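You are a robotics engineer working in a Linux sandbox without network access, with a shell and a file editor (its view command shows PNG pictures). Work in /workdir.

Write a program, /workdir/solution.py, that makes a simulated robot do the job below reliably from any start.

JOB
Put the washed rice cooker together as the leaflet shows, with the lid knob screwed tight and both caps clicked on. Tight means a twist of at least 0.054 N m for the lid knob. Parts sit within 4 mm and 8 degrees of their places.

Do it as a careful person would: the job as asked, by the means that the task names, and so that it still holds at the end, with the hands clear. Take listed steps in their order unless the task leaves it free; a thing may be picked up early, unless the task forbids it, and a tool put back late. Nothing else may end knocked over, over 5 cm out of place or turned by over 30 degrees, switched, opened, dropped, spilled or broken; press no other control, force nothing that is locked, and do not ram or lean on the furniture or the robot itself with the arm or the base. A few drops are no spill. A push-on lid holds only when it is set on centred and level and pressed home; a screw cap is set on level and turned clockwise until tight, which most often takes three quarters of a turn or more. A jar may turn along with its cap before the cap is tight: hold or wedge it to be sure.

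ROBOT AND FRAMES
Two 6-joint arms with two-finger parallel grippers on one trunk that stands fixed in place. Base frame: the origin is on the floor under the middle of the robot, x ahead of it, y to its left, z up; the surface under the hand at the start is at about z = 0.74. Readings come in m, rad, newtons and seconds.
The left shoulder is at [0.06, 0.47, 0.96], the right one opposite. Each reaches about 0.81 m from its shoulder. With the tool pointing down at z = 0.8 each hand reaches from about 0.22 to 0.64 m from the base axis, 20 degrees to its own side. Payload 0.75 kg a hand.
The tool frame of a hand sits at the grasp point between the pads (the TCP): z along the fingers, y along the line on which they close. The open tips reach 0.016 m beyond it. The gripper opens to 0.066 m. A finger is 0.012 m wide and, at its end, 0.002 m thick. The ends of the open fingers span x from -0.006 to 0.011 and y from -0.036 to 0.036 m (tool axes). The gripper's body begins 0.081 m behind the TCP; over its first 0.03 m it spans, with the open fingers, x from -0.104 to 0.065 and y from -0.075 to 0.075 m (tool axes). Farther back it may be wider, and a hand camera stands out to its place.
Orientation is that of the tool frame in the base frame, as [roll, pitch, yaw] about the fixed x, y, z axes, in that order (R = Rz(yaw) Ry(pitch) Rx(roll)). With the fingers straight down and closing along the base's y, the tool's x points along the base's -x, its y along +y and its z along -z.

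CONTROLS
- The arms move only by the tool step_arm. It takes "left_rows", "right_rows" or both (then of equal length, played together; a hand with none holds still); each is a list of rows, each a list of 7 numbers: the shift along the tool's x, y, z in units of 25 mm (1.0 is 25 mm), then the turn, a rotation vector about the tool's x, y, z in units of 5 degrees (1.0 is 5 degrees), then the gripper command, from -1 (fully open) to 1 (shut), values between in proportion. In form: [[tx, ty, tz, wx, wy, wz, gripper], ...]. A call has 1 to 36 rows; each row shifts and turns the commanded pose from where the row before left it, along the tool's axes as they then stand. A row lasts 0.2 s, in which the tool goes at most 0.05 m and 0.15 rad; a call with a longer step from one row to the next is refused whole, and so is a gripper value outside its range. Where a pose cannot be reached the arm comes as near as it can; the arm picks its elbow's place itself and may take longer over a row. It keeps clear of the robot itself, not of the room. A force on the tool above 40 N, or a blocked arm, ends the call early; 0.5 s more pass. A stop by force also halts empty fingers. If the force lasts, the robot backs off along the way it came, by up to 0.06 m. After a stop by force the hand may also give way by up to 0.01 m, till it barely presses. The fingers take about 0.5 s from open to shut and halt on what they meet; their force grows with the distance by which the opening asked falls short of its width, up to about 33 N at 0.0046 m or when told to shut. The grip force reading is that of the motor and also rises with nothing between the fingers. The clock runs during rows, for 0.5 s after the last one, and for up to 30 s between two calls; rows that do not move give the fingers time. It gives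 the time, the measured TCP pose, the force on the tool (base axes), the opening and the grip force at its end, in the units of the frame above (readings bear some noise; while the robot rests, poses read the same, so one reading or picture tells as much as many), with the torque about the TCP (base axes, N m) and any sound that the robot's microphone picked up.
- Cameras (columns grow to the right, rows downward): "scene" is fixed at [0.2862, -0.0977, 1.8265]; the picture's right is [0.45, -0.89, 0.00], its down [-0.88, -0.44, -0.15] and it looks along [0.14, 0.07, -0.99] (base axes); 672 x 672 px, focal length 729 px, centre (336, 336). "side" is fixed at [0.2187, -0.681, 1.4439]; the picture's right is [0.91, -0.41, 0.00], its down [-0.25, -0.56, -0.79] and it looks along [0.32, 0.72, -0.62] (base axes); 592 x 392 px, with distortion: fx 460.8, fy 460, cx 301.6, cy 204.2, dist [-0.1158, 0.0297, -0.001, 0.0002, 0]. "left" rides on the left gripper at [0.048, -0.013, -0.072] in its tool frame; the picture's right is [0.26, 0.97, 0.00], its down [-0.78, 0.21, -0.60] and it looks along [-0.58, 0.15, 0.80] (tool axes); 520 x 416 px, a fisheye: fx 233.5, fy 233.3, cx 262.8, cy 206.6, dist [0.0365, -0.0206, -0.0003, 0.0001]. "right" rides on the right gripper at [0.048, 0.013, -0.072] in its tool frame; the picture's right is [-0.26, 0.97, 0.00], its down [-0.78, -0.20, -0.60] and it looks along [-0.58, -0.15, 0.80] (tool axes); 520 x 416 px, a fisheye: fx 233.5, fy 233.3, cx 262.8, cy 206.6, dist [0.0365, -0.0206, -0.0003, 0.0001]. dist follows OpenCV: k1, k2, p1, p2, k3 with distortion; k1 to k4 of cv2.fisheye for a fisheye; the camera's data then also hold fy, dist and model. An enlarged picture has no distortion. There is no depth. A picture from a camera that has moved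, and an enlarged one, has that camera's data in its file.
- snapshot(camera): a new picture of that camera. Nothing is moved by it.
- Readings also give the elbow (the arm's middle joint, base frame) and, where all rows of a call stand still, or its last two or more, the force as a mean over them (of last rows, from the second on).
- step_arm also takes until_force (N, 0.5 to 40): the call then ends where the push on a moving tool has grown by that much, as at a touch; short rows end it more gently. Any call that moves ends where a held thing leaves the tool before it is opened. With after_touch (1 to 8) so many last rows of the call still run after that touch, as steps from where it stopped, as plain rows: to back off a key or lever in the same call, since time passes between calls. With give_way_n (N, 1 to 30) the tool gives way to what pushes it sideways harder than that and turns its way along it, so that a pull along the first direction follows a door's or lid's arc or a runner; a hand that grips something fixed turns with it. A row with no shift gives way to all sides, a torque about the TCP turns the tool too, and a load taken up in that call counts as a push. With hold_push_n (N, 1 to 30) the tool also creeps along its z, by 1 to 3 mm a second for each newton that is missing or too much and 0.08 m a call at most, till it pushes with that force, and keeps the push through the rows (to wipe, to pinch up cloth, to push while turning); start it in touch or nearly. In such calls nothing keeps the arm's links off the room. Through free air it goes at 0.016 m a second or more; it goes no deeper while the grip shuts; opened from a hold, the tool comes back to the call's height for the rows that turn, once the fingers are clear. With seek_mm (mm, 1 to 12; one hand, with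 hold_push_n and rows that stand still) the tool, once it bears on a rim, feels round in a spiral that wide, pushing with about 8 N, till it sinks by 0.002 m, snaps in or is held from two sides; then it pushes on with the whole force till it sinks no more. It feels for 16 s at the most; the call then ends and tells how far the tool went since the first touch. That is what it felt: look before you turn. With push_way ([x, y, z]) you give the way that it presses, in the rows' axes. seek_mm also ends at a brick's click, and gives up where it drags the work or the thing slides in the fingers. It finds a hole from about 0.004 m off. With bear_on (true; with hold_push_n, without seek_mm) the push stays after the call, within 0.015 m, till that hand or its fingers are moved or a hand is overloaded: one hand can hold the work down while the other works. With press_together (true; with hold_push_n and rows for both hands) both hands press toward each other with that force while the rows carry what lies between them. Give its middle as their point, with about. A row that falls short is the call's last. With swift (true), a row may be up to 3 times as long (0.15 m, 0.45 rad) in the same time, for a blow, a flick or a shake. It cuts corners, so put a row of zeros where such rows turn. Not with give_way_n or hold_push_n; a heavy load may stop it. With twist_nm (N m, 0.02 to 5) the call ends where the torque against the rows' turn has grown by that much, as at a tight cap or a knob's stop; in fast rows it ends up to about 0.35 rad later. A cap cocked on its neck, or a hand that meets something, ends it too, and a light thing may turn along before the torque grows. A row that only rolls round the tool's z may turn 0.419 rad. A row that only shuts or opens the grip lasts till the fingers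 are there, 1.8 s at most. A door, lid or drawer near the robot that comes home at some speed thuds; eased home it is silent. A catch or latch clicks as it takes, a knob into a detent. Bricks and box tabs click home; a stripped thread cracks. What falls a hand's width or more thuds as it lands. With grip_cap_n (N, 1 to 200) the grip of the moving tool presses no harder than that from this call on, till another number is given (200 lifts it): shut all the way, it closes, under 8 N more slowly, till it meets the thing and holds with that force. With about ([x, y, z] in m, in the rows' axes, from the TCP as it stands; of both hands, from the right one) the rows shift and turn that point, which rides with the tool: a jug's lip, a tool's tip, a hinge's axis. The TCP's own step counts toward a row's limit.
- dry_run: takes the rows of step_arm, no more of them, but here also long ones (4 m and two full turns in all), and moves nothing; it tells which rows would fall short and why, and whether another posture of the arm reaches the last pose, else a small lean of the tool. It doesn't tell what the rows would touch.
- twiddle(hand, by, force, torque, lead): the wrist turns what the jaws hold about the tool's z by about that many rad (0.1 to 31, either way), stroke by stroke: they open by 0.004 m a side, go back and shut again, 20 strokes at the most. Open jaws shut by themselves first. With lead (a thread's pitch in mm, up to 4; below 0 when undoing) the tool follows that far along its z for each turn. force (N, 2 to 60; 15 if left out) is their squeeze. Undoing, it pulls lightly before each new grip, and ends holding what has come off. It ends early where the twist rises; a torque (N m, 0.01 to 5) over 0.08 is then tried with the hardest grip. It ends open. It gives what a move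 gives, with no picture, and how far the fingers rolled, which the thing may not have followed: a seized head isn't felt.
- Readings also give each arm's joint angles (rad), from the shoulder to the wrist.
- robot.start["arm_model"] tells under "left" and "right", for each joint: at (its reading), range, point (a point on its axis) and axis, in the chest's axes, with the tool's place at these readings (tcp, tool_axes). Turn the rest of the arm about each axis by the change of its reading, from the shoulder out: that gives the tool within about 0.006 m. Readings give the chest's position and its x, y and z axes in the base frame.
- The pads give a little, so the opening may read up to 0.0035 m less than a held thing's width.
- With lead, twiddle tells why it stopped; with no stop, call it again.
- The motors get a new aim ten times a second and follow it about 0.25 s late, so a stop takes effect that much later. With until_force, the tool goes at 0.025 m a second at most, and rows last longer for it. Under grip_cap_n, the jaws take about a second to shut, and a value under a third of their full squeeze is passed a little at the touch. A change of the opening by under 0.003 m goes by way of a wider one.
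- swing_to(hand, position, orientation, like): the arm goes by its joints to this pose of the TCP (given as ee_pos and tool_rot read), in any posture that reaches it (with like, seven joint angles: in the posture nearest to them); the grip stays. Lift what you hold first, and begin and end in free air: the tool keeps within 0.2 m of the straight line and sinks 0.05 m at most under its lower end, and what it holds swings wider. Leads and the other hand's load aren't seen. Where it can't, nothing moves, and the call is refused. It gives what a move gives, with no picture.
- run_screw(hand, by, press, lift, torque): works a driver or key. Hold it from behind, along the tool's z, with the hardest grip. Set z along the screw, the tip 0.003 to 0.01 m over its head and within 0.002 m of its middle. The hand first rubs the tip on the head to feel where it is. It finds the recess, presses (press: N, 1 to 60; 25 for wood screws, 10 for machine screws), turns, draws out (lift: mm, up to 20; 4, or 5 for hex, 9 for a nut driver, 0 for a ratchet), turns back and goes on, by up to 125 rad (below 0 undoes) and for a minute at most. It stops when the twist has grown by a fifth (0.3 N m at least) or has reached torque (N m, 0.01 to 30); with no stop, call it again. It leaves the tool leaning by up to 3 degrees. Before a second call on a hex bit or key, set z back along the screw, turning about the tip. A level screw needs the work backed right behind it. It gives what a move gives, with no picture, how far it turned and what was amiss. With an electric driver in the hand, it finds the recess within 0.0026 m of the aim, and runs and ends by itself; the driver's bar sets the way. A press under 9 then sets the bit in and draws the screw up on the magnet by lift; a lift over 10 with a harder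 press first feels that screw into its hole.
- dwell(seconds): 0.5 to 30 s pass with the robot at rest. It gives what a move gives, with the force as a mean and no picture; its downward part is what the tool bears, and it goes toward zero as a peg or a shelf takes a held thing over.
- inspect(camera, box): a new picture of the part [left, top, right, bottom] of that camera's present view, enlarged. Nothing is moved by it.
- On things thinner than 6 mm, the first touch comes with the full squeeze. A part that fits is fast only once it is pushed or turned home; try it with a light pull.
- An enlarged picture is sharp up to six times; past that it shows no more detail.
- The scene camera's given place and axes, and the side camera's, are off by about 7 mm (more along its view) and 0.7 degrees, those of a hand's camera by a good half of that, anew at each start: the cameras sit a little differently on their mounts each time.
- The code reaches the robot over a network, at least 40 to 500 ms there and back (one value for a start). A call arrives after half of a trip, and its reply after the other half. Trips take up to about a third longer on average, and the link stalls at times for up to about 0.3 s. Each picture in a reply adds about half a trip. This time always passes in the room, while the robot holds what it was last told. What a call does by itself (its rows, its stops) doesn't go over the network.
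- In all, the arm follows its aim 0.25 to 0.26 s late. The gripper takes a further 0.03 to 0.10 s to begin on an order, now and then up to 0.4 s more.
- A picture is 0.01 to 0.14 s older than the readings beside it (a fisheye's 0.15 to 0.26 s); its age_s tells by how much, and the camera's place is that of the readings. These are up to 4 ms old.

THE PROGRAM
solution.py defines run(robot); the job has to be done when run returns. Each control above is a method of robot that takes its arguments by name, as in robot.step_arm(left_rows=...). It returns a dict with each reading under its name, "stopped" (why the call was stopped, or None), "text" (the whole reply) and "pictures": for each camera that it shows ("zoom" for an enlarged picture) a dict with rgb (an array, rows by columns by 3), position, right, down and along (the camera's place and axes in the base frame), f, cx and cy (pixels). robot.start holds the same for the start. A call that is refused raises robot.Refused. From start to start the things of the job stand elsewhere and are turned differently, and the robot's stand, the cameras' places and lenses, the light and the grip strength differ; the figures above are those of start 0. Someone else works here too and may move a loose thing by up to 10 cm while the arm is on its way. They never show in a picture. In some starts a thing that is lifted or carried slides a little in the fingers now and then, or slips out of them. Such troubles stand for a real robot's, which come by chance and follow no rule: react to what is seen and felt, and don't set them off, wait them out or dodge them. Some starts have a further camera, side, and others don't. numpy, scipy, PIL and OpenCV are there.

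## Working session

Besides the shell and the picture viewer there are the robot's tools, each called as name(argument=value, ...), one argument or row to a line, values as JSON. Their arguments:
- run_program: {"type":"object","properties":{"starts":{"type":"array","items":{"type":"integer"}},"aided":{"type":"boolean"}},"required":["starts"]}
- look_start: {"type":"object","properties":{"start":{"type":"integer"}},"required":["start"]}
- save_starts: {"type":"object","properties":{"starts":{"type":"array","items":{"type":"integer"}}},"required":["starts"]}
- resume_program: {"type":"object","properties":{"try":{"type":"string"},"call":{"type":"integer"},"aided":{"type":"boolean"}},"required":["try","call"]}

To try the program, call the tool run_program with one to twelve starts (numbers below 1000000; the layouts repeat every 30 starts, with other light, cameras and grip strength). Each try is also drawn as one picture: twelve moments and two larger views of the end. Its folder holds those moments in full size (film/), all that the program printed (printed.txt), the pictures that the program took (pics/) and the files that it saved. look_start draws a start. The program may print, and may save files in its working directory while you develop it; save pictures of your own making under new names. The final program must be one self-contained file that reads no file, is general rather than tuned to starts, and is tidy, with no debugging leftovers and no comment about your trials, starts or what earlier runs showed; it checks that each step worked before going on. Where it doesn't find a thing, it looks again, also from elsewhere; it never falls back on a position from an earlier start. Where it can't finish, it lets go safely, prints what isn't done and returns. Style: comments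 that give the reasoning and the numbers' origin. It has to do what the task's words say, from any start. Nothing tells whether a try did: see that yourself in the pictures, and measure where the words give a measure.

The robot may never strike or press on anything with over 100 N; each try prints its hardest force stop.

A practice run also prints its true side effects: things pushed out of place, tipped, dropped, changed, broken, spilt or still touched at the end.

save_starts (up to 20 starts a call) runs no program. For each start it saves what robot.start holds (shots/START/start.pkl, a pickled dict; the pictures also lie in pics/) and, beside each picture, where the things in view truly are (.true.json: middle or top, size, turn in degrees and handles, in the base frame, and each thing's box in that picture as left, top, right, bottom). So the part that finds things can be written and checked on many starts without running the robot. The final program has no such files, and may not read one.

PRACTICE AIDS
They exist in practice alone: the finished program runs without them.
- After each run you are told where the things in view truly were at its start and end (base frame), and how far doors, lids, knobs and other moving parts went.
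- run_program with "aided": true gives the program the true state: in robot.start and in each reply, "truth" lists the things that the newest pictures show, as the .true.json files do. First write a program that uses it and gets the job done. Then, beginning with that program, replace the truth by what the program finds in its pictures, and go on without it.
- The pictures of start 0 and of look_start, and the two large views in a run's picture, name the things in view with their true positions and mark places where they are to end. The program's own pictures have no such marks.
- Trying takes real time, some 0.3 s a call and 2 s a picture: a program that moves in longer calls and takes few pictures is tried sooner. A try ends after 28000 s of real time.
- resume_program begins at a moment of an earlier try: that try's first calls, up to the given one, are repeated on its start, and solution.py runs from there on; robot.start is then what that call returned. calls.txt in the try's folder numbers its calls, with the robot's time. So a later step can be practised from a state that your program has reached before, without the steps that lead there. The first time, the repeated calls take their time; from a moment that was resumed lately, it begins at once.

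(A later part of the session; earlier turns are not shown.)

```bash
cd /workdir; cat src/70_plan.py src/60_cell.py
```

```text
# ---------------------------------------------------------------- parts and the ways to take them

class Part(Thing):
    """A loose part: where it belongs, how far it slides in there, and the ways to take it.

    `order` is its symmetry about z (24 for a round part). A hold is (point, closing axis, width, cost) in the
    part's axes and mm; the hand may come to it from any side around the closing axis. `rests` are the quarter
    turns that lay it on its other sides, and `proud` is how far above its place it is let go.
    """

    def __init__(self, name, shape, base, home, depth, order, holds, rests=(), proud=0.0):
        super().__init__(name, shape)
        self.base, self.home, self.order = base, shift(np.array(home) * MM), order
        self.depth, self.proud = (depth - proud) * MM, proud * MM
        self.lies_flat = False  # on the board or the table, which fixes its height and tilt
        self.rests = [np.eye(3)] + [turn(axis * 90 * DEG) for axis in rests]
        self.likes = frame(turns(Z, np.arange(order) * 2 * np.pi / order))  # the turns under which it looks the same
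        grasps, widths, costs = [], [], []
        for point, axis, width, cost in holds:
            for way, angle in itertools.product((1, -1), np.arange(-180, 180, 7.5) * DEG):
                along = turns(axis, angle) @ unit(axis * axis[2] - Z)
                axes = np.column_stack([np.cross(way * axis, along), way * axis, along])
                grasp = frame(axes, np.array(point) * MM - axes @ PAD)
                free = [clearance(grasp[None], hand_balls(opening), [self.at(np.eye(4))])[0]
                        for opening in (width * MM, min(width * MM + 0.012, OPEN))]
                if free[0] > -1.6 * MM and free[1] > 0.5 * MM and (rests or abs(angle) < 92 * DEG):
                    grasps.append(grasp), widths.append(width * MM), costs.append(cost)
        self.grasps = self.likes @ np.array(grasps)[:, None]  # row i holds grasp i at each of those turns
        self.widths, self.costs = np.array(widths), np.array(costs, float)

    def resting(self, rotation, place):
        """The pose in which it lies, so turned, with its middle over that place."""
        centre = rotation @ self.middle
        return frame(rotation, place - [centre[0], centre[1], (self.shape.skin @ rotation[2]).min()])

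    def offset(self, pose, goal):
        """The step (see nudged) from a goal to the pose, or to the nearest one that looks the same."""
        step = min((gap(goal, like) for like in pose @ self.likes), key=lambda s: norm(s[3:]))
        return step * [1, 1, 1, 1, 1, self.order <= 2]

    def shun(self, row):
        """Makes a grasp that has failed, and those much like it, dearer."""
        unlike = norm((self.grasps[:, 0] - self.grasps[row, 0])[:, :3].reshape(-1, 12))
        self.costs += 2 * np.exp(-(unlike / 0.3) ** 2)


def around(count):
    return turns(Z, np.arange(count) * np.pi / count) @ Y


def make_parts():
    """In the leaflet's order. The pot is held across its wall and flange, and the lid by its stud."""
    return [
        Part('switch cap', switch_cap_shape(), 'cooker', (-96.4, 0, 42.2), 10, 2,
             [((0, 0, 10.5), Y, 26, 0), ((0, 0, 10.5), X, 15, 0), ((-3, 0, 9.5), Y, 26, 1), ((3, 0, 9.5), Y, 26, 1),
              ((0, -7, 10.5), X, 15, 1), ((0, 7, 10.5), X, 15, 1)], (X, Y, 2 * X), proud=2),
        Part('drip cup', cup_shape(), 'cooker', (0, 100.9, 50), 16, 2,
             [((0, 0, 29), X, 40, 0), ((0, 0, 29), Y, 24, 0), ((-11, 0, 30), Y, 24, 0.5), ((11, 0, 30), Y, 24, 0.5),
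              ((0, 10.5, 32), Y, 3, 2), ((-8, 10.5, 32), Y, 3, 2.5), ((8, 10.5, 32), Y, 3, 2.5)], (X, Y, 2 * X)),
        Part('inner pot', pot_shape(), 'cooker', (0, 0, 45), 60, 24, [((0, 61.3, 70), turn(-12 * DEG * X) @ Y, 7, 0)]),
        Part('steam basket', basket_shape(), 'inner pot', (0, 0, 99.3), 24, 24, [((0, 0, 28), Y, 16.2, 0)]),
        Part('lid', lid_shape(), 'steam basket', (0, 0, 120.3), 6, 1, [((0, 0, 35.6), axis, 5, 0) for axis in around(12)]),
        Part('lid knob', knob_shape(), 'lid', (0, 0, 147.3), 11, 24, [((0, 0, 14), Y, 32, 0)], (Y, 2 * Y), proud=3),
        Part('vent cap', vent_cap_shape(), 'lid', (37.5, 0, 143.3), 9, 24, [((0, 0, 11.5), Y, 19, 0)], (Y, 2 * Y), proud=2),
        Part('paddle holder', holder_shape(), 'cooker', (0, -100.3, 50), 29, 1,
             [((0, -1, 32), X, 56, 0.5), ((0, 0, 37), Y, 20, 0.5), ((-19, 0, 33), Y, 20, 0.5), ((19, 0, 33), Y, 20, 0.5),
              ((0, -8.5, 36), Y, 3, 2), ((-15, -8.5, 36), Y, 3, 2.5), ((15, -8.5, 36), Y, 3, 2.5)], (X, -X, Y, -Y, 2 * X)),
        Part('paddle', paddle_shape(), 'paddle holder', (0, -100.3, 54), 39, 2,
             [((0, 0, 125), Y, 9, 0), ((0, 0, 125), X, 20, 0.5)], (X,)),
    ]


# ---------------------------------------------------------------- planning

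# How much wider than a part the fingers open: to take it, where there is room and at the least, and to let it go.
WIDE_GAP, TIGHT_GAP, DROP_GAP = 0.016, 0.007, 0.004
VENT_LIMIT = 4.5  # a dearer move than this is too cramped for the tight fit of the vent cap
MOVE_COST = 6.0  # of laying a part down on the way, against the costs of awkward grasps (about 1 each)


def way_out(tool):
    """The steepest way, per metre of height, on which the fingers pass what lies between them."""
    way = Z - tool[..., 2, 1:2] * tool[..., :3, 1]
    return way / np.maximum(way[..., 2:], 0.4)


def backed(tool, height):
    return shift(way_out(tool) * height) @ tool


class Choices:
    """What each grasp of a part at one pose costs one arm; infinite where it is out of reach or would hit something."""

    def __init__(self, arm, part, pose, taking, rise):
        self.arm, self.part, self.pose, self.taking, self.rise = arm, part, pose, taking, rise
        self.tools = pose @ part.grasps
        self.cost = np.full(self.tools.shape[:2], np.inf)
        lean = np.pi - tilt(self.tools)
        able = (lean < 95 * DEG) & (abs(self.tools[..., 2, 1]) < 0.8)
        joints = arm.solve(self.tools[able])
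        room = np.minimum(arm.room(joints), arm.room(arm.solve(shift(Z * rise) @ self.tools[able])))
        cost = ((lean[able] / (45 * DEG)) ** 2 + (np.maximum(0.4 - room, 0) / 0.25) ** 2 +
                (joints[:, 3] / 1.8) ** 2 + (joints[:, 5] / 2.6) ** 4)
        self.cost[able] = np.where(room > 0, cost, np.inf)
        self.cost += part.costs[:, None] / 2
        self.checked = np.isinf(self.cost)

    def check(self, row, things):
        """Adds what tight room costs for one row of grasps."""
        todo = ~self.checked[row]
        opening = min(self.part.widths[row] + (TIGHT_GAP if self.taking else DROP_GAP), OPEN)
        poses = np.concatenate([backed(self.tools[row, todo], height) for height in (0, 0.012, self.rise)])
        free = clearance(poses, hand_balls(opening), things, 0.01).reshape(3, -1).min(0)
        self.cost[row, todo] += np.where(free > 0.8 * MM, (np.maximum(6 * MM - free, 0) / (4 * MM)) ** 2, np.inf)
        self.checked[row] = True


class Move:
    """One arm takes a part with one grasp and sets it down."""

    def __init__(self, take, put, row):
        self.arm, self.width, self.row = take.arm, take.part.widths[row], row
        self.cost = take.cost[row].min() + put.cost[row].min()
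        self.grasp = take.part.grasps[row, take.cost[row].argmin()]
        self.pick, self.drop = take.tools[row, take.cost[row].argmin()], put.tools[row, put.cost[row].argmin()]
        self.goal = self.drop @ inverse(self.grasp)


def station(arms, part, pose, rise):
    return [[Choices(arm, part, pose, taking, rise) for taking in (True, False)] for arm in arms]


def cheapest(stations, things, most=3):
    """The cheapest chain of moves from the first station to the last, by way of any others.

    A station is a list of (taking, putting) choices, one pair for each arm. Room is checked only for the
    grasps that the cheapest chain would use, until that chain has none left unchecked.
    """
    costs = np.array([[[c.cost.min(1) for c in pair] for pair in pairs] for pairs in stations])
    while True:
        take, put = (costs[:, :, k].reshape(len(stations), -1) for k in (0, 1))
        reached, steps, best = np.r_[0, np.full(len(stations) - 1, np.inf)], [], (np.inf, 0)
        for count in range(1, most + 1):
            held = reached[:, None] + take
            laid = held.min(0) + put
            steps.append((held.argmin(0), laid.argmin(1)))
            reached = laid.min(1) + MOVE_COST
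            best = min(best, (reached[-1], count))
            reached[-1] = np.inf
        if np.isinf(best[0]):
            return []
        chain, end = [], len(stations) - 1
        for sources, grasps in steps[best[1] - 1::-1]:
            chain.insert(0, (sources[grasps[end]], end, *divmod(grasps[end], costs.shape[-1])))
            end = chain[0][0]
        fresh = [(stop, arm, k, row) for *ends, arm, row in chain for k, stop in enumerate(ends)
                 if not stations[stop][arm][k].checked[row].all()]
        if not fresh:
            return [Move(stations[a][arm][0], stations[b][arm][1], row) for a, b, arm, row in chain]
        for stop, arm, k, row in fresh:
            stations[stop][arm][k].check(row, things)
            costs[stop, arm, k, row] = stations[stop][arm][k].cost[row].min()


def free_spots(part, things, count=5):
    """Places on the board, well apart, with the most room around them and near the middle between the arms."""
    grid = np.array([(x, y, 0) for x in np.arange(-0.21, 0.08, 0.005) for y in np.arange(-0.29, 0.29, 0.01)])
    reach = norm(part.shape.skin[:, :2] - part.middle[:2]).max()
    standing = [t for t in things if t.name not in ('board', 'table')]
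    column = np.array([(0, 0, z, 0) for z in (0.004, 0.02, 0.04)])
    free = clearance(shift(grid), column, standing, 0.15) - reach
    on_board = np.minimum(grid[:, 0] + 0.23, 0.1 - grid[:, 0]).clip(None, 0.31 - abs(grid[:, 1])) > 0.018 + 0.25 * reach
    worth = np.where(on_board & (free > 7 * MM), np.minimum(free, 0.05) - 0.12 * norm(grid[:, :2] - [-0.17, 0]), -np.inf)
    spots = []
    while len(spots) < count and np.isfinite(worth.max()):
        spots.append(grid[worth.argmax()])
        worth[norm(grid - spots[-1]) < 0.07] = -np.inf
    return spots


def plan(arms, part, things, goal):
    """The moves that bring a part to its goal, directly or by laying it on the board to turn it or hand it over."""
    first, last = station(arms, part, part.pose, 0.04), station(arms, part, goal, part.depth + 0.01)
    moves = cheapest([first, last], things, most=1)
    if moves and moves[0].cost < MOVE_COST + 2:
        return moves
    yaws = turns(Z, np.arange(24 // part.order) * 15 * DEG)
    rests = part.rests if tilt(part.pose) > 60 * DEG else part.rests[:1]
    stops = [station(arms, part, part.resting(yaw @ rest, spot), 0.03) for spot in free_spots(part, things)
             for rest in rests if rest[2, 2] > -0.9
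             for yaw in (yaws if rest[2, 2] > 0.9 else turns(Z, np.arange(12) * 30 * DEG))]
    if part.name == 'lid':  # it sits on the basket at any turn
        stops += [station(arms, part, goal @ frame(yaw), part.depth + 0.01) for yaw in yaws[1:]]
    return cheapest([first] + stops + [last], things)


# ---------------------------------------------------------------- finding the cooker and the arms' errors

BOARD_HEIGHT = 0.75  # the board is 10 mm thick and lies on a surface at about 0.74 m


class Cell:
    """The robot with its cameras, in the cooker's world."""

    def __init__(self, robot):
        self.robot = robot
        self.arms = [Arm(robot, name) for name in ('left', 'right')]
        self.cooker, self.fixed = cooker_shape(), with_board(cooker_shape())
        self.things = {'cooker': Thing('cooker', self.cooker, np.eye(4)),
                       'board': Thing('board', with_board(Shape()), np.eye(4)),
                       'table': Thing('table', Shape().block(cuboid(-800, 800, -900, 900, -60, -10), spacing=0), np.eye(4))}
        self.scene_fix = np.eye(4)
        self.scene_lens = Lens(robot.start['pictures']['scene'])
        self.scene_given = self.scene_lens.pose

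    def scene_view(self, point=None, radius=None):
        if point is None:
            view = View(self.robot.snapshot(camera='scene')['pictures']['scene'])
        else:
            box = self.scene_lens.box_around(np.asarray(point, float), radius)
            if box is None:
                return None
            view = View(self.robot.inspect(camera='scene', box=box)['pictures']['zoom'])
        view.pose = self.scene_fix @ view.pose
        return view

    def rest_joints(self, arm):
        """Folded beside the board, out of the scene camera's view of it."""
        return arm.unfold(tool_pose(arm.shoulder + [0.24, 0.02 * arm.sign, 0.1], 0.0))

    def parked(self, arm):
        return abs(arm.joints - self.rest_joints(arm)).max() < 0.2

    def park(self, arm):
        if not self.parked(arm):
            self.travel(arm, self.rest_joints(arm))

    def find_cooker(self, radius):
        """Sets the world's origin from the scene camera, searching in tiles of that radius. Tells whether it could."""
        view = self.scene_view()
        spread = [0.02] * 3 + [0.7 * DEG, 0.7 * DEG, 0.3]
        tiles = itertools.product(np.arange(0.38, 0.76, 1.7 * radius), np.arange(-0.26, 0.36, 1.7 * radius), [BOARD_HEIGHT])
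        spots = sorted((spot for tile in tiles for spot in slides(view, self.cooker, shift(tile), radius, 1, level=True)),
                       key=lambda s: -s[0])
        spots = [refine([view], self.cooker, pose, spread, (8, 5, 3)) for _, pose in spots[:6]]
        for spot in sorted(spots, key=lambda f: -f.score)[:3]:
            views = [self.scene_view(spot.pose[:3, 3] + 0.06 * Z, 0.15), view]
            fits = [refine(views[:1], self.cooker, frame(turns(Z, yaw), spot.pose[:3, 3]), spread, (14, 9, 6, 4))
                    for yaw in np.arange(-180, 180, 12) * DEG]
            fit = refine(views, self.fixed, max(fits, key=lambda f: f.score).pose, spread, (10, 7, 5, 3, 3))
            note('find cooker', round(fit.score, 2), gap(np.eye(4), fit.pose) * 1e3); self.cookerfit = fit
            if fit.score > 0.3:
                break
        else:
            return False
        self.scene_fix = inverse(fit.pose) @ self.scene_fix
        self.scene_lens.pose = self.scene_fix @ self.scene_given
        level = frame(turns(Z, heading(fit.pose[:3, 0])), [*fit.pose[:2, 3], BOARD_HEIGHT])
        for arm in self.arms:
            arm.base = inverse(level)
            arm.set_errors(arm.errors)
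        # The robot's own trunk, as dry runs near it show it.
        self.things['trunk'] = Thing('trunk', Shape().block(cuboid(-200, 195, -700, 700, 500, 820), spacing=0), inverse(level))
        return True

    def sight_cooker(self, arm, wide):
        """Finds the cooker and the board in the hand's pictures, and teaches the arm's model."""
        view = arm.view()
        spread = [0.03] * 3 + [0.1] * 3
        about = shift(arm.pose()[:3, 3])
        tilts = [np.zeros(3)] + [axis * 4 * DEG * way for axis in (X, Y, Z) for way in (-1, 1) if wide]
        starts = [pose for lean in tilts for _, pose in
                  slides(view, self.cooker, about @ spin(lean) @ inverse(about), 0.035 if wide else 0.02, 2 - wide)]
        fits = [refine([view], self.cooker, start, spread, (12, 8, 6, 4, 3)) for start in starts]
        fit = max(fits, key=lambda f: f.score, default=None)
        close = fit and fit.score > 0.25 and arm.close_view(carry(fit.pose, 0.06 * Z), 0.125)
        if not close:
            return None
        # The board's edges run beside the table's, so they come in only when the cooker alone has said where they are.
        fit = max((refine([close], self.cooker, fit.pose @ spin(Z * yaw * DEG), spread, (12, 8, 6, 4, 3))
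                   for yaw in ((0, -5, 5, -10, 10) if wide else (0, -3, 3))), key=lambda f: f.score)
        fit = refine([close, view], self.fixed, fit.pose, spread, (4, 3, 3))
        if fit.score < 0.3:
            return None
        arm.learn(arm.joints, fit)
        return fit

    def calibrate(self, arm, looks=5):
        """Looks at the cooker from postures that differ as much as they can."""
        course = heading(-carry(arm.origin, arm.shoulder))
        sight = unit(np.array([-0.15, 0, 1]))  # from the camera, clear of the fingers
        poses = np.array([tool_pose(0.06 * Z, course + swing * DEG, lean * DEG) @ spin(X * roll * DEG) @
                          shift(-arm.camera[:3, 3] - sight * away)
                          for swing in range(-150, 181, 30) for lean in (-35, -15, 10, 30, 45) for roll in (-20, 0, 20)
                          for away in (0.25, 0.3)])
        joints = arm.solve(poses)
        # Until the arm is known it may be 3 cm off; the paddle stands 0.147 m high.
        lowest = carry(poses, hand_balls(OPEN)[:, :3])[..., 2].min(1)
        joints = joints[(arm.room(joints) > 0.15) & (lowest > 0.185) & (abs(joints[:, 3]) < 1.3)]
        chosen = joints[norm(joints[:, 3:] - [0, 0.9, 0]).argmin()]
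        arm.follow([chosen], rest=2)
        fit = arm.find_fingers()
        note(arm.name, 'fingers', fit.score, gap(np.eye(4), arm.mount) * 1e3, len(joints))
        apart = np.full(len(joints), np.inf)
        for _ in range(2 * looks):
            fit = self.sight_cooker(arm, wide=len(arm.sightings) < 3)
            note(arm.name, 'look', chosen, fit and (round(fit.score, 2), gap(np.eye(4), fit.pose) * 1e3))
            if len(arm.sightings) >= looks:
                break
            apart = np.minimum(apart, norm((joints - chosen) * [2, 2, 1, 1, 1, 0.4]))
            chosen = joints[apart.argmax()]
            self.travel(arm, chosen)
        note(arm.errors * 1e3)
        note(np.array([gap(s, arm.pose(q)) for q, s, w in arm.sightings]) * 1e3)

    def obstacles(self, *without):
        return [t for t in self.things.values() if t.pose is not None and t.name not in without]

    def travel(self, arm, goal, load=None, pace=0.045, rest=2):
        """Goes through free air to a posture, by way of raised postures where the direct way is too tight."""
        things, balls = self.obstacles(load and load.name), hand_balls(max(arm.opening, arm.width), load)
        ends = np.array([arm.joints, goal])

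        def raised(joints, height):
            pose = shift(Z * height) @ arm.pose(joints)
            inward = unit((carry(arm.origin, arm.shoulder) - pose[:3, 3]) * [1, 1, 0])
            options = arm.solve(shift(np.arange(0, 0.2, 0.01)[:, None] * inward) @ pose)
            return options[np.minimum(arm.room(options), 0).argmax()]

        def worth(way):
            path = np.vstack([np.linspace(a, b, int(abs(b - a).max() / 0.04) + 2) for a, b in zip(way, way[1:])])
            poses = arm.pose(path)
            free = clearance(poses, balls, things)
            # Near its ends the way needn't be freer than they are.
            need = np.minimum(*[free[i] + 0.25 * norm(poses[:, :3, 3] - poses[i, :3, 3]) - 2 * MM for i in (0, -1)])
            return (free - np.minimum(need, 0.025)).min()

        best = -np.inf, None
        for first, last in ((0, 0), (0.04, 0.04), (0.1, 0.04), (0.04, 0.1), (0.1, 0.1), (0.18, 0.1), (0.1, 0.18), (0.2, 0.2)):
            way = [ends[0], raised(ends[0], first), raised(ends[1], last), ends[1]] if first else list(ends)
            way.insert(-1, goal - 0.025 * np.eye(6)[1])  # the shoulder's last move is downward, as its next will be
            best = max(best, (worth(way), way), key=lambda b: b[0])
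            if best[0] >= 0:
                break
        arm.follow(best[1][1:], pace=pace, rest=rest)
```

```bash
cd /workdir; cat src/30_view.py src/50_things.py; cat dev/hook.py; cat dev/build.py; cat exp/full.py
```

```text
# ---------------------------------------------------------------- pictures

PIXEL_ORIGIN = 0.5  # the cameras' data count from a pixel's corner, arrays from its middle
EDGE_STEP = 0.12  # a step in brightness of this share counts as half an edge
HUES = np.array([[1, 0, 0], [-1, 1, 1], [0, -1, 0]], np.float32)


class Lens:
    """A camera's projection and its pose in the world."""

    def __init__(self, picture):
        self.size = np.array(picture['rgb'].shape[1::-1])
        self.focal = np.array([picture['f'], picture.get('fy', picture['f'])])
        self.centre = np.array([picture['cx'], picture['cy']]) - PIXEL_ORIGIN
        self.fisheye = picture.get('model') == 'fisheye'
        self.dist = np.array(picture.get('dist', np.zeros(5)), float)
        axes = np.column_stack([picture['right'], picture['down'], picture['along']])
        self.pose = frame(Rotation.from_matrix(axes).as_matrix(), picture['position'])

    @property
    def eye(self):
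        return self.pose[:3, 3]

    def pixels(self, points):
        local = (points - self.eye) @ self.pose[:3, :3]
        k = self.dist
        if self.fisheye:
            off_axis = norm(local[..., :2]) + 1e-12
            angle = np.arctan2(off_axis, local[..., 2])
            flat = local[..., :2] * (angle * np.polyval([*k[3::-1], 1], angle ** 2) / off_axis)[..., None]
        else:
            flat = local[..., :2] / np.maximum(local[..., 2:], 1e-4)
            flat = flat * np.polyval([k[1], k[0], 1], np.minimum(dot(flat, flat), 1.5))[..., None]
        return flat * self.focal + self.centre

    def rays(self, pixels):
        """Sight lines through pixels of a picture without distortion."""
        flat = (np.asarray(pixels, float) - self.centre) / self.focal
        return np.concatenate([flat, np.ones_like(flat[..., :1])], -1) @ self.pose[:3, :3].T

    def on_level(self, pixels, height):
        ray = self.rays(pixels)
        return self.eye + ray * ((height - self.eye[2]) / ray[..., 2:])

    def box_around(self, point, radius):
        """The square of the picture that holds a ball, moved inside the borders; None if the ball is out of view."""
        middle = self.pixels(point)
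        if (point - self.eye) @ self.pose[:3, 2] < 0.01 or not self.shows(middle):
            return None
        half = np.clip(self.focal[0] * np.arctan(radius / norm(point - self.eye)), 20, self.size.min() / 2 - 1)
        middle = np.clip(middle, half, self.size - half)
        return [int(b) for b in (*(middle - half), *(middle + half))]

    def shows(self, pixels, margin=3):
        inside = ((pixels > margin) & (pixels < self.size - 1 - margin)).all(-1)
        if self.fisheye:
            inside &= norm(pixels - self.centre) < 1.08 * self.focal[0]  # the picture's round border
        return inside


def sample(image, pixels):
    flat = np.ascontiguousarray(pixels.reshape(len(pixels), -1, 2), np.float32)
    values = cv2.remap(image, flat, None, cv2.INTER_LINEAR, borderMode=cv2.BORDER_REPLICATE)
    return values.reshape(pixels.shape[:-1] + image.shape[2:])


class View(Lens):
    """A picture prepared for finding edges. `screens` lists (shape, pose) of what may stand in the way."""

    def __init__(self, picture):
        super().__init__(picture)
        self.rgb = np.ascontiguousarray(picture['rgb'])
        self.screens = []
        # In the logarithm an edge in shadow is as strong as in the light; the offset keeps the grain down.
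        self.tone = np.log(cv2.GaussianBlur(self.rgb.astype(np.float32), (0, 0), 0.8) + 14)
        self.blurred = {}

    def slopes(self, blur):
        """Gradients along columns and rows, of the brightness and of two colour differences."""
        if blur not in self.blurred:
            mix = np.array([[0.33, 0.34, 0.33], [1.0, -1.0, 0], [0.4, 0.4, -0.8]], np.float32)
            image = cv2.GaussianBlur(self.tone @ mix.T, (0, 0), blur)
            scale = np.hypot(blur, 1.2) * 2.5 / 8  # a sharp step of 1 then gives a slope of about 1
            self.blurred[blur] = [cv2.Sobel(image, -1, 1 - i, i, scale=scale) for i in (0, 1)]
        return self.blurred[blur]

    def strength(self, pixels, normals, blur):
        """How clearly an edge with these normals shows at these pixels, from 0 to nearly 1."""
        by_x, by_y = (sample(s, pixels) for s in self.slopes(blur))
        normals = normals.reshape(len(normals), *[1] * (pixels.ndim - 2), 2).astype(np.float32)
        across = norm(by_x * normals[..., :1] + by_y * normals[..., 1:])
        along = norm(by_y * normals[..., :1] - by_x * normals[..., 1:])
        step = np.maximum(across - along, 0)
        return step / (step + EDGE_STEP)

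    def edges(self, shape, pose, spacing=3.0):
        """The visible edge samples of a shape: their index, world points, pixels and normals in the picture."""
        eye = carry(inverse(pose), self.eye)
        point, tangent, outside, facing, _ = shape.outline(eye)
        world = carry(pose, point)
        pixels = self.pixels(world)
        index = np.flatnonzero(facing & self.shows(pixels))
        index = index[~shape.hides(eye, outside[index])]
        for other, place in self.screens:
            if other is not shape and len(index):
                back = inverse(place)
                index = index[~other.hides(carry(back, self.eye), carry(back @ pose, outside[index]))]
        along = unit(self.pixels(world[index] + 1e-4 * tangent[index] @ pose[:3, :3].T) - pixels[index])
        # Samples that crowd in the picture tell nothing new.
        cell = np.column_stack([pixels[index] // spacing, abs(along[:, 0]) > 0.7])
        first = np.sort(np.unique(cell, axis=0, return_index=True)[1])
        index, along = index[first], along[first]
        return index, world[index], pixels[index], along[:, ::-1] * [1, -1]

    def match(self, pixels, normals, reach):
        """For each sample: the offset along its normal to the likeliest edge within reach, and its strength."""
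        blur = 0.7 if reach < 7 else 1.5 if reach < 16 else 3.0
        offsets = np.linspace(-reach, reach, 25)
        lines = pixels[:, None] + offsets[:, None] * normals[:, None]
        aside = normals[:, None, ::-1] * [1, -1] * (1 + blur)
        profile = sum(self.strength(lines + k * aside, normals, blur) for k in (-1, 0, 1)) / 3
        left, here, right = profile[:, :-2], profile[:, 1:-1], profile[:, 2:]
        worth = here * ((here >= left) & (here > right)) * np.exp(-1.5 * (offsets[1:-1] / reach) ** 2)
        best = np.arange(len(pixels)), worth.argmax(1)
        between = (right - left)[best] / (2 * (2 * here - left - right)[best] + 1e-9)
        return offsets[1:-1][best[1]] + np.clip(between, -0.5, 0.5) * reach / 12, here[best] * (worth[best] > 0)

    def rates(self, world, normals, origin):
        """Pixels along each normal per step (see nudged) of a pose with this origin."""
        here = self.pixels(world)
        by_shift = np.column_stack([dot(self.pixels(world + 1e-5 * axis) - here, normals) for axis in (X, Y, Z)]) / 1e-5
        return np.hstack([by_shift, np.cross(world - origin, by_shift)])

    def coloured(self, colour, white):
        """The pixels that pass a test of their red to green, green to blue and brightness (logarithms, against a grey)."""
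        return colour(*np.moveaxis(self.tone @ HUES - white, -1, 0)).astype(np.float32)

    def cover(self, thing, pose):
        """The pixels within a thing's outline."""
        corners = cv2.convexHull(np.clip(self.pixels(carry(pose, thing.shape.skin)), -5e3, 5e3).astype(np.int32))
        return cv2.fillConvexPoly(np.zeros(self.rgb.shape[:2], np.float32), corners, 1.0)

    def scale(self, point):
        """Pixels per metre at that point."""
        return self.focal[0] / norm(point - self.eye)


class Fit:
    """A pose found in pictures: how well the edges agree (0 to 1) and what they tell of it (an inverse covariance)."""

    def __init__(self, pose, score, info, count):
        self.pose, self.score, self.info, self.count = pose, score, info, count


def doubts(pose, pivot, sizes):
    """The spread (see refine) of a pose that may shift along the pivot's axes and turn about them by these sizes."""
    axes = pivot[:3, :3].T
    steps = np.block([[axes, 0 * axes], [np.cross(axes, pose[:3, 3] - pivot[:3, 3]), axes]])
    return steps.T * sizes


def refine(views, shape, pose, spread, reaches=(12, 8, 5, 3, 3), anchor=None):
    """Moves a shape (or one for each view) onto the edges in the views.

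    `spread` is the doubt about the anchor pose: 3 shifts and 3 turns, or six likely steps as columns.
    """
    shapes = shape if isinstance(shape, list) else [shape] * len(views)
    anchor = pose if anchor is None else anchor
    spread = np.diag(spread) if np.ndim(spread) == 1 else spread
    prior = np.linalg.inv(spread @ spread.T)
    info, weight = np.zeros((6, 6)), np.zeros(0)
    for reach in reaches:
        rows = []
        for view, shape in zip(views, shapes):
            _, world, pixels, normals = view.edges(shape, pose)
            if len(world):
                rows.append((view.rates(world, normals, pose[:3, 3]), *view.match(pixels, normals, reach)))
        if not rows:
            return Fit(pose, 0.0, info, 0)
        rates, offsets, strength = (np.concatenate(column) for column in zip(*rows))
        step, pull = np.zeros(6), prior @ gap(pose, anchor)
        for width in (1.0, 0.6, 0.4, 0.3, 0.3):
            weight = strength / (1 + ((offsets - rates @ step) / max(width * reach, 1.2)) ** 2) ** 2
            # Neighbouring samples share their error, so all of them count as some 40 with a pixel of noise.
            trust = weight * min(1, 80 / len(weight)) / max(1, reach / 5) ** 2
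            info = rates.T @ (rates * trust[:, None])
            step = np.linalg.solve(info + prior, rates.T @ (offsets * trust) + pull)
        pose = nudged(pose, step)
    return Fit(pose, weight.mean(), info, len(weight))


def slides(view, shape, pose, radius, count=3, level=False, steps=24):
    """The best few poses among shifts of up to `radius` across the view (or along the level, as on a table)."""
    _, world, pixels, normals = view.edges(shape, pose, spacing=6)
    if len(world) < 6:
        return []
    keep = np.unique(np.linspace(0, len(world) - 1, 160).astype(int))
    middle = world.mean(0)
    span = max(radius * view.scale(middle), 4)
    pitch = max(span / steps, 2.0)
    ticks = np.arange(-int(span / pitch), int(span / pitch) + 1) * pitch
    moves = np.stack(np.meshgrid(ticks, ticks), -1)
    blur = 1.5 if pitch < 3 else 3.0 if pitch < 6 else 5.0
    worth = view.strength(pixels[keep, None, None] + moves, normals[keep], blur).mean(0)
    peaks = np.argwhere(worth >= cv2.dilate(worth, np.ones((3, 3))))
    peaks = peaks[np.argsort(-worth[tuple(peaks.T)])[:count]]
    basis = np.array([X, Y]) if level else np.linalg.svd((middle - view.eye)[None])[2][1:]
    rate = (view.pixels(middle + 1e-4 * basis) - view.pixels(middle)) / 1e-4
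    return [(worth[tuple(p)], shift(moves[tuple(p)] @ np.linalg.inv(rate) @ basis) @ pose) for p in peaks]


def locate(views, shape, guesses, spread, radius, count=3, level=False):
    """The best fit of a shape near any of the guessed poses. The search runs in the first view."""
    starts = [s for guess in guesses for s in slides(views[0], shape, guess, radius, count, level)]
    starts = [pose for _, pose in sorted(starts, key=lambda s: -s[0])[:count]] or guesses[:1]
    fits = [refine(views, shape, start, spread, (14, 9, 6, 4)) for start in starts]
    best = max(fits, key=lambda f: f.score)
    return refine(views, shape, best.pose, spread, (5, 3, 3), anchor=starts[fits.index(best)])



# ---------------------------------------------------------------- the things
# The world's origin is the middle of the cooker's foot, with x from its switch to its back and z up.
# All sizes (mm) were measured in the cameras' pictures. A part's own axes are those of the world when it is in place.

def cooker_shape():
    shape = Shape().lathe([(0, 0), (72, 0), (80.2, 20), (80.2, 99.1, 0), (78.9, 105, 0), (66.8, 105, 0), (63.9, 102, 0),
                           (63.9, 49.5), (59.7, 49.5, 0), (0, 49.5)], count=128)
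    shape.block(cuboid(-110, -70, -30.3, 30.3, 17.7, 42.2), 2)  # the switch's panel
    shape.block(cuboid(-97.5, -95.3, -7.2, 7.2, 42.2, 52), 0.3, spacing=1)  # the switch's blade
    shape.block(cuboid(-24, 24, 84.8, 117, 46.5, 65.5), 0.4, hollow=cuboid(-21.1, 21.1, 87.8, 114, 50, 65.5))  # tray
    shape.block(cuboid(-14, 14, -95, -76, 41, 50), 0.8)  # the tongue's foot
    tongue = [(-7.9, 50), (7.9, 50), (7.9, 74.1), (5.15, 78.2), (-5.15, 78.2), (-7.9, 74.1)]
    return shape.block([[(x, y, z) for x, z in tongue] for y in (-89.6, -86)], 0.3, spacing=1)


def with_board(shape):
    return shape.block(cuboid(-230, 100, -310, 310, -10, 0), 1, spacing=6)


def switch_cap_shape():
    return Shape().block(cuboid(-7.5, 7.5, -13, 13, 0, 14.6), 0.7, cuboid(-1.75, 1.75, -7.8, 7.8, 0, 10), spacing=0.8)


def cup_shape():
    return Shape().block(cuboid(-20, 20, -12, 12, 0, 38), 0.4, cuboid(-17, 17, -9, 9, 4, 38), spacing=1.2)


def pot_shape():
    return Shape().lathe([(0, 0), (60.3, 0, 1), (60.3, 75), (66, 75, 0), (66, 78, 0), (58.2, 78, 0), (58.2, 3), (0, 3)],
                         count=96)


def basket_shape():
    return Shape().lathe([(0, 0), (56.1, 0, 0), (56.1, 23.7), (66, 23.7, 0), (66, 27, 0), (53.4, 27, 0), (53.4, 4), (8, 4),
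                          (8, 36, 1.5), (0, 36)], count=96)


def lid_shape():
    shape = Shape().lathe([(0, 0), (51.5, 0), (51.5, 6), (67, 6, 0), (67, 10, 0), (53.9, 10, 0), (32, 20), (12.2, 24.5),
                           (12.2, 27, 0.5), (0, 27)], count=96)
    shape.lathe([(2.55, 26), (2.55, 38, 0.8), (0, 38)], count=16)  # the stud
    return shape.lathe([(10, 14), (10, 23, 0.5), (5.6, 23), (5.6, 32, 0.3), (3, 32, 0), (3, 27)], at=(37.5, 0), count=32)


def vent_shape():
    """The lid's vent alone, from the height at which its cap sits."""
    return Shape().lathe([(10, -9), (10, 0, 0.5), (5.6, 0), (5.6, 9, 0.3), (3, 9, 0), (3, 4)], count=32)


def knob_shape():
    return Shape().lathe([(3.3, 14), (3.3, 0, 0), (16, 0, 0.5), (16, 22, 3.3), (0, 22)], count=64)


def vent_cap_shape():
    return Shape().lathe([(6, 10), (6, 0, 0), (9.5, 0, 0.5), (9.5, 14, 1), (0, 14)], count=48)


def holder_shape():
    shape = Shape().block(cuboid(-28, 28, -10, 10, 0, 42), 0.4, cuboid(-25, 25, -7, 7, 4, 42), spacing=1.2)
    return shape.block(cuboid(-11.6, 11.6, 10, 18, 0, 30), 0.4, cuboid(-8.6, 8.6, 10.01, 15, 0, 30), spacing=1.2)


def paddle_shape(stood=False):
    blade = [(-23, 0), (23, 0), (23, 44), (8.5, 70), (-8.5, 70), (-23, 44)]
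    handle = [(-8.5, 70), (8.5, 70), (10.3, 141), (6.3, 145), (-6.3, 145), (-10.3, 141)]
    shape = stand_shape() if stood else Shape()
    for outline in (blade, handle):
        shape.block([[(x, y, z + 2 * stood) for x, z in outline] for y in (-4.5, 4.5)], 1.5)
    return shape


def stand_shape():
    return Shape().block(cuboid(-30.3, 30.3, -11.3, 11.3, 0, 32), 0.4, cuboid(-24.5, 24.5, -5.8, 5.8, 2, 32))
import pickle,time,sys,traceback,copy
np.set_printoptions(precision=1,suppress=True,linewidth=170)
LOG=[];_T0=time.time();_NOTES=open('notes.txt','w');_CALLS=[0]
def note(*a):
    print('[%d %.0fs]'%(_CALLS[0],time.time()-_T0),*a,file=_NOTES,flush=True)
_view=Arm.view
def _v(self,box=None):
    v=_view(self,box);LOG.append(dict(kind='view',cam=self.name,n=_CALLS[0],rgb=v.rgb,lens={k:getattr(v,k) for k in('size','focal','centre','fisheye','dist','pose')},tool=v.tool,creep=v.tool[:3,3]-self.pose()[:3,3],width=self.width,joints=self.joints,tag=TAG[0]));return v
Arm.view=_v
_sview=Cell.scene_view
def _s(self,*a,**k):
    v=_sview(self,*a,**k)
    if v: LOG.append(dict(kind='view',cam='scene',n=_CALLS[0],rgb=v.rgb,lens={k:getattr(v,k) for k in('size','focal','centre','fisheye','dist','pose')},tag=TAG[0]))
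    return v
Cell.scene_view=_s
TAG=['']
class Spy:
    def __init__(s,r): s.r=r;s.start=r.start;s.Refused=r.Refused;s.truth={t['name']:t for t in r.start.get('truth',[])}
    def __getattr__(s,k):
        def f(**a):
            _CALLS[0]+=1;r=getattr(s.r,k)(**a)
            for t in r.get('truth') or []: s.truth[t['name']]=t
            if k not in('snapshot','inspect'):
                LOG.append(dict(kind=k,n=_CALLS[0],args=a,reply={x:y for x,y in r.items() if x!='pictures'},tag=TAG[0]))
                extra=[l for l in r['text'].split('\n') if not l.startswith(('stops so far','time','left_','right_','chest','left joints','right joints','stops so far'))]
                extra=[l for l in extra if l]
                if extra or r['stopped']: note('   >>',r['stopped'],'|'.join(extra)[:400])
            return r
        return f
def mark(views,shape,pose):
    for v in views:
        for e in LOG[::-1]:
            if e['kind']=='view' and e['rgb'] is v.rgb: e.setdefault('marks',[]).append(v.edges(shape,pose)[2]);break
def save_state(c,name,**more):
    plain=lambda o:{k:v for k,v in o.__dict__.items() if isinstance(v,(np.ndarray,float,int,str,set))or k=='sightings'}
    pickle.dump(dict(objs=[plain(o) for o in [c]+c.arms],things={k:t.pose for k,t in c.things.items()},flat={p.name:p.lies_flat for p in c.parts},start=START[0],more=more),open(name,'wb'))
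    note('SAVED',name,'after call',_CALLS[0])
def load_state(robot,name,cls=None):
    d=pickle.load(open(name,'rb'));now=robot.start;robot.start=START[0]=d['start']
    c=(cls or Job)(robot);robot.start=now
    for o,x in zip([c]+c.arms,d['objs']): o.__dict__.update(x)
    c.scene_lens.pose=c.scene_fix@c.scene_given;c.things.pop('unknown',0)
    c.things['stand']=Thing('stand',stand_shape());c.things['trunk']=Thing('trunk', Shape().block(cuboid(-200, 195, -700, 700, 500, 820), spacing=0))
    for k,p in d['things'].items():
        if k in c.things: c.things[k].pose=p
    if 'stand' not in d['things']: del c.things['stand']
    for a in c.arms: a.take_reading(now)
    for p in c.parts: p.lies_flat=d.get('flat',{}).get(p.name,True)
    for a in c.arms: a.heard=''
    c.more=d['more'];return c
START=[None]
_run=run
def run(robot):
    robot=Spy(robot)
    if 'arm_model' in robot.start and 'scene' in robot.start.get('pictures',{}): pickle.dump(robot.start,open('start.pkl','wb'));START[0]=robot.start
    try: experiment(robot)
    except Exception: note(traceback.format_exc())
    finally: note('end');pickle.dump(LOG,open('log2.pkl','wb'))
TN={'lid':'cooker lid','paddle':'rice paddle'}
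def set_truth(c,robot,parts):
    T=robot.truth;ck=np.r_[np.array(T['rice cooker']['centre'][:2])-[-.015,.011],.75];c.things.pop('unknown',0)
    for part in parts:
        t=T[TN.get(part.name,part.name)]
        R=turns(Z,(t['yaw']+90)*DEG);tl=t['tilt']*DEG
        if t['tilt']==90: R=R@turn((X if part.name=='paddle holder' else Y)*tl)
        elif t['tilt']>5: R=turn(Y*tl*(1 if part.name=='lid' else -1))@R
        part.pose=frame(R,np.array(t['centre'])-ck-R@part.middle);c.things[part.name]=part;part.lies_flat=t['tilt'] in(0,90) and t['centre'][2]<.80
    c.things['stand']=Thing('stand',stand_shape(),shift([-.16,-.276,0]));c.things['trunk']=Thing('trunk', Shape().block(cuboid(-200, 195, -700, 700, 500, 820), spacing=0),c.arms[0].base)
def begin(robot):
    c=Job(robot)
    for a in c.arms: a.follow([c.rest_joints(a)])
    c.find_cooker(.09)
    for a in c.arms:
        c.calibrate(a);c.travel(a,c.rest_joints(a))
    return c

def st(a,tag=''):
    r=a.reply;T=a.pose();f=r.get(a.name+'_mean force',r[a.name+'_contact_force'])
    note(tag,'pad',carry(T,PAD)*1e3,'w %.1f gf %.0f'%(a.width*1e3,r[a.name+'_grasp_force']),'F',np.array(f),'M',np.array(r[a.name+'_ft_torque'])*100)
def desc(m):
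    f=lambda T:'%d@%d'%((np.pi-tilt(T))/DEG,heading(T[:3,2])/DEG)
    return f"{m.arm.name[0].upper()}w{m.width*1e3:.0f}:{f(m.pick)}>{f(m.drop)}"
def up(T,h): return shift(Z*h)@T

def tr(c,tag=''):
    T=c.robot.truth
    if T: note('   truth',tag,*[f"{k[:9]} {np.array(T[k]['centre'])*1e3} y{T[k]['yaw']} t{T[k]['tilt']};" for k in ([TN.get(tag,tag)] if tag else ['lid knob','cooker lid','steam basket','inner pot'])+['rice cooker'] if k in T])
import sys,glob
src=''.join(open(f).read() for f in sorted(glob.glob('/workdir/src/*.py')))
if len(sys.argv)>1: src+='\n\n'+open('/workdir/dev/hook.py').read()+open(sys.argv[1]).read()
open('/workdir/solution.py','w').write(src)
def experiment(robot): _run(robot)
```

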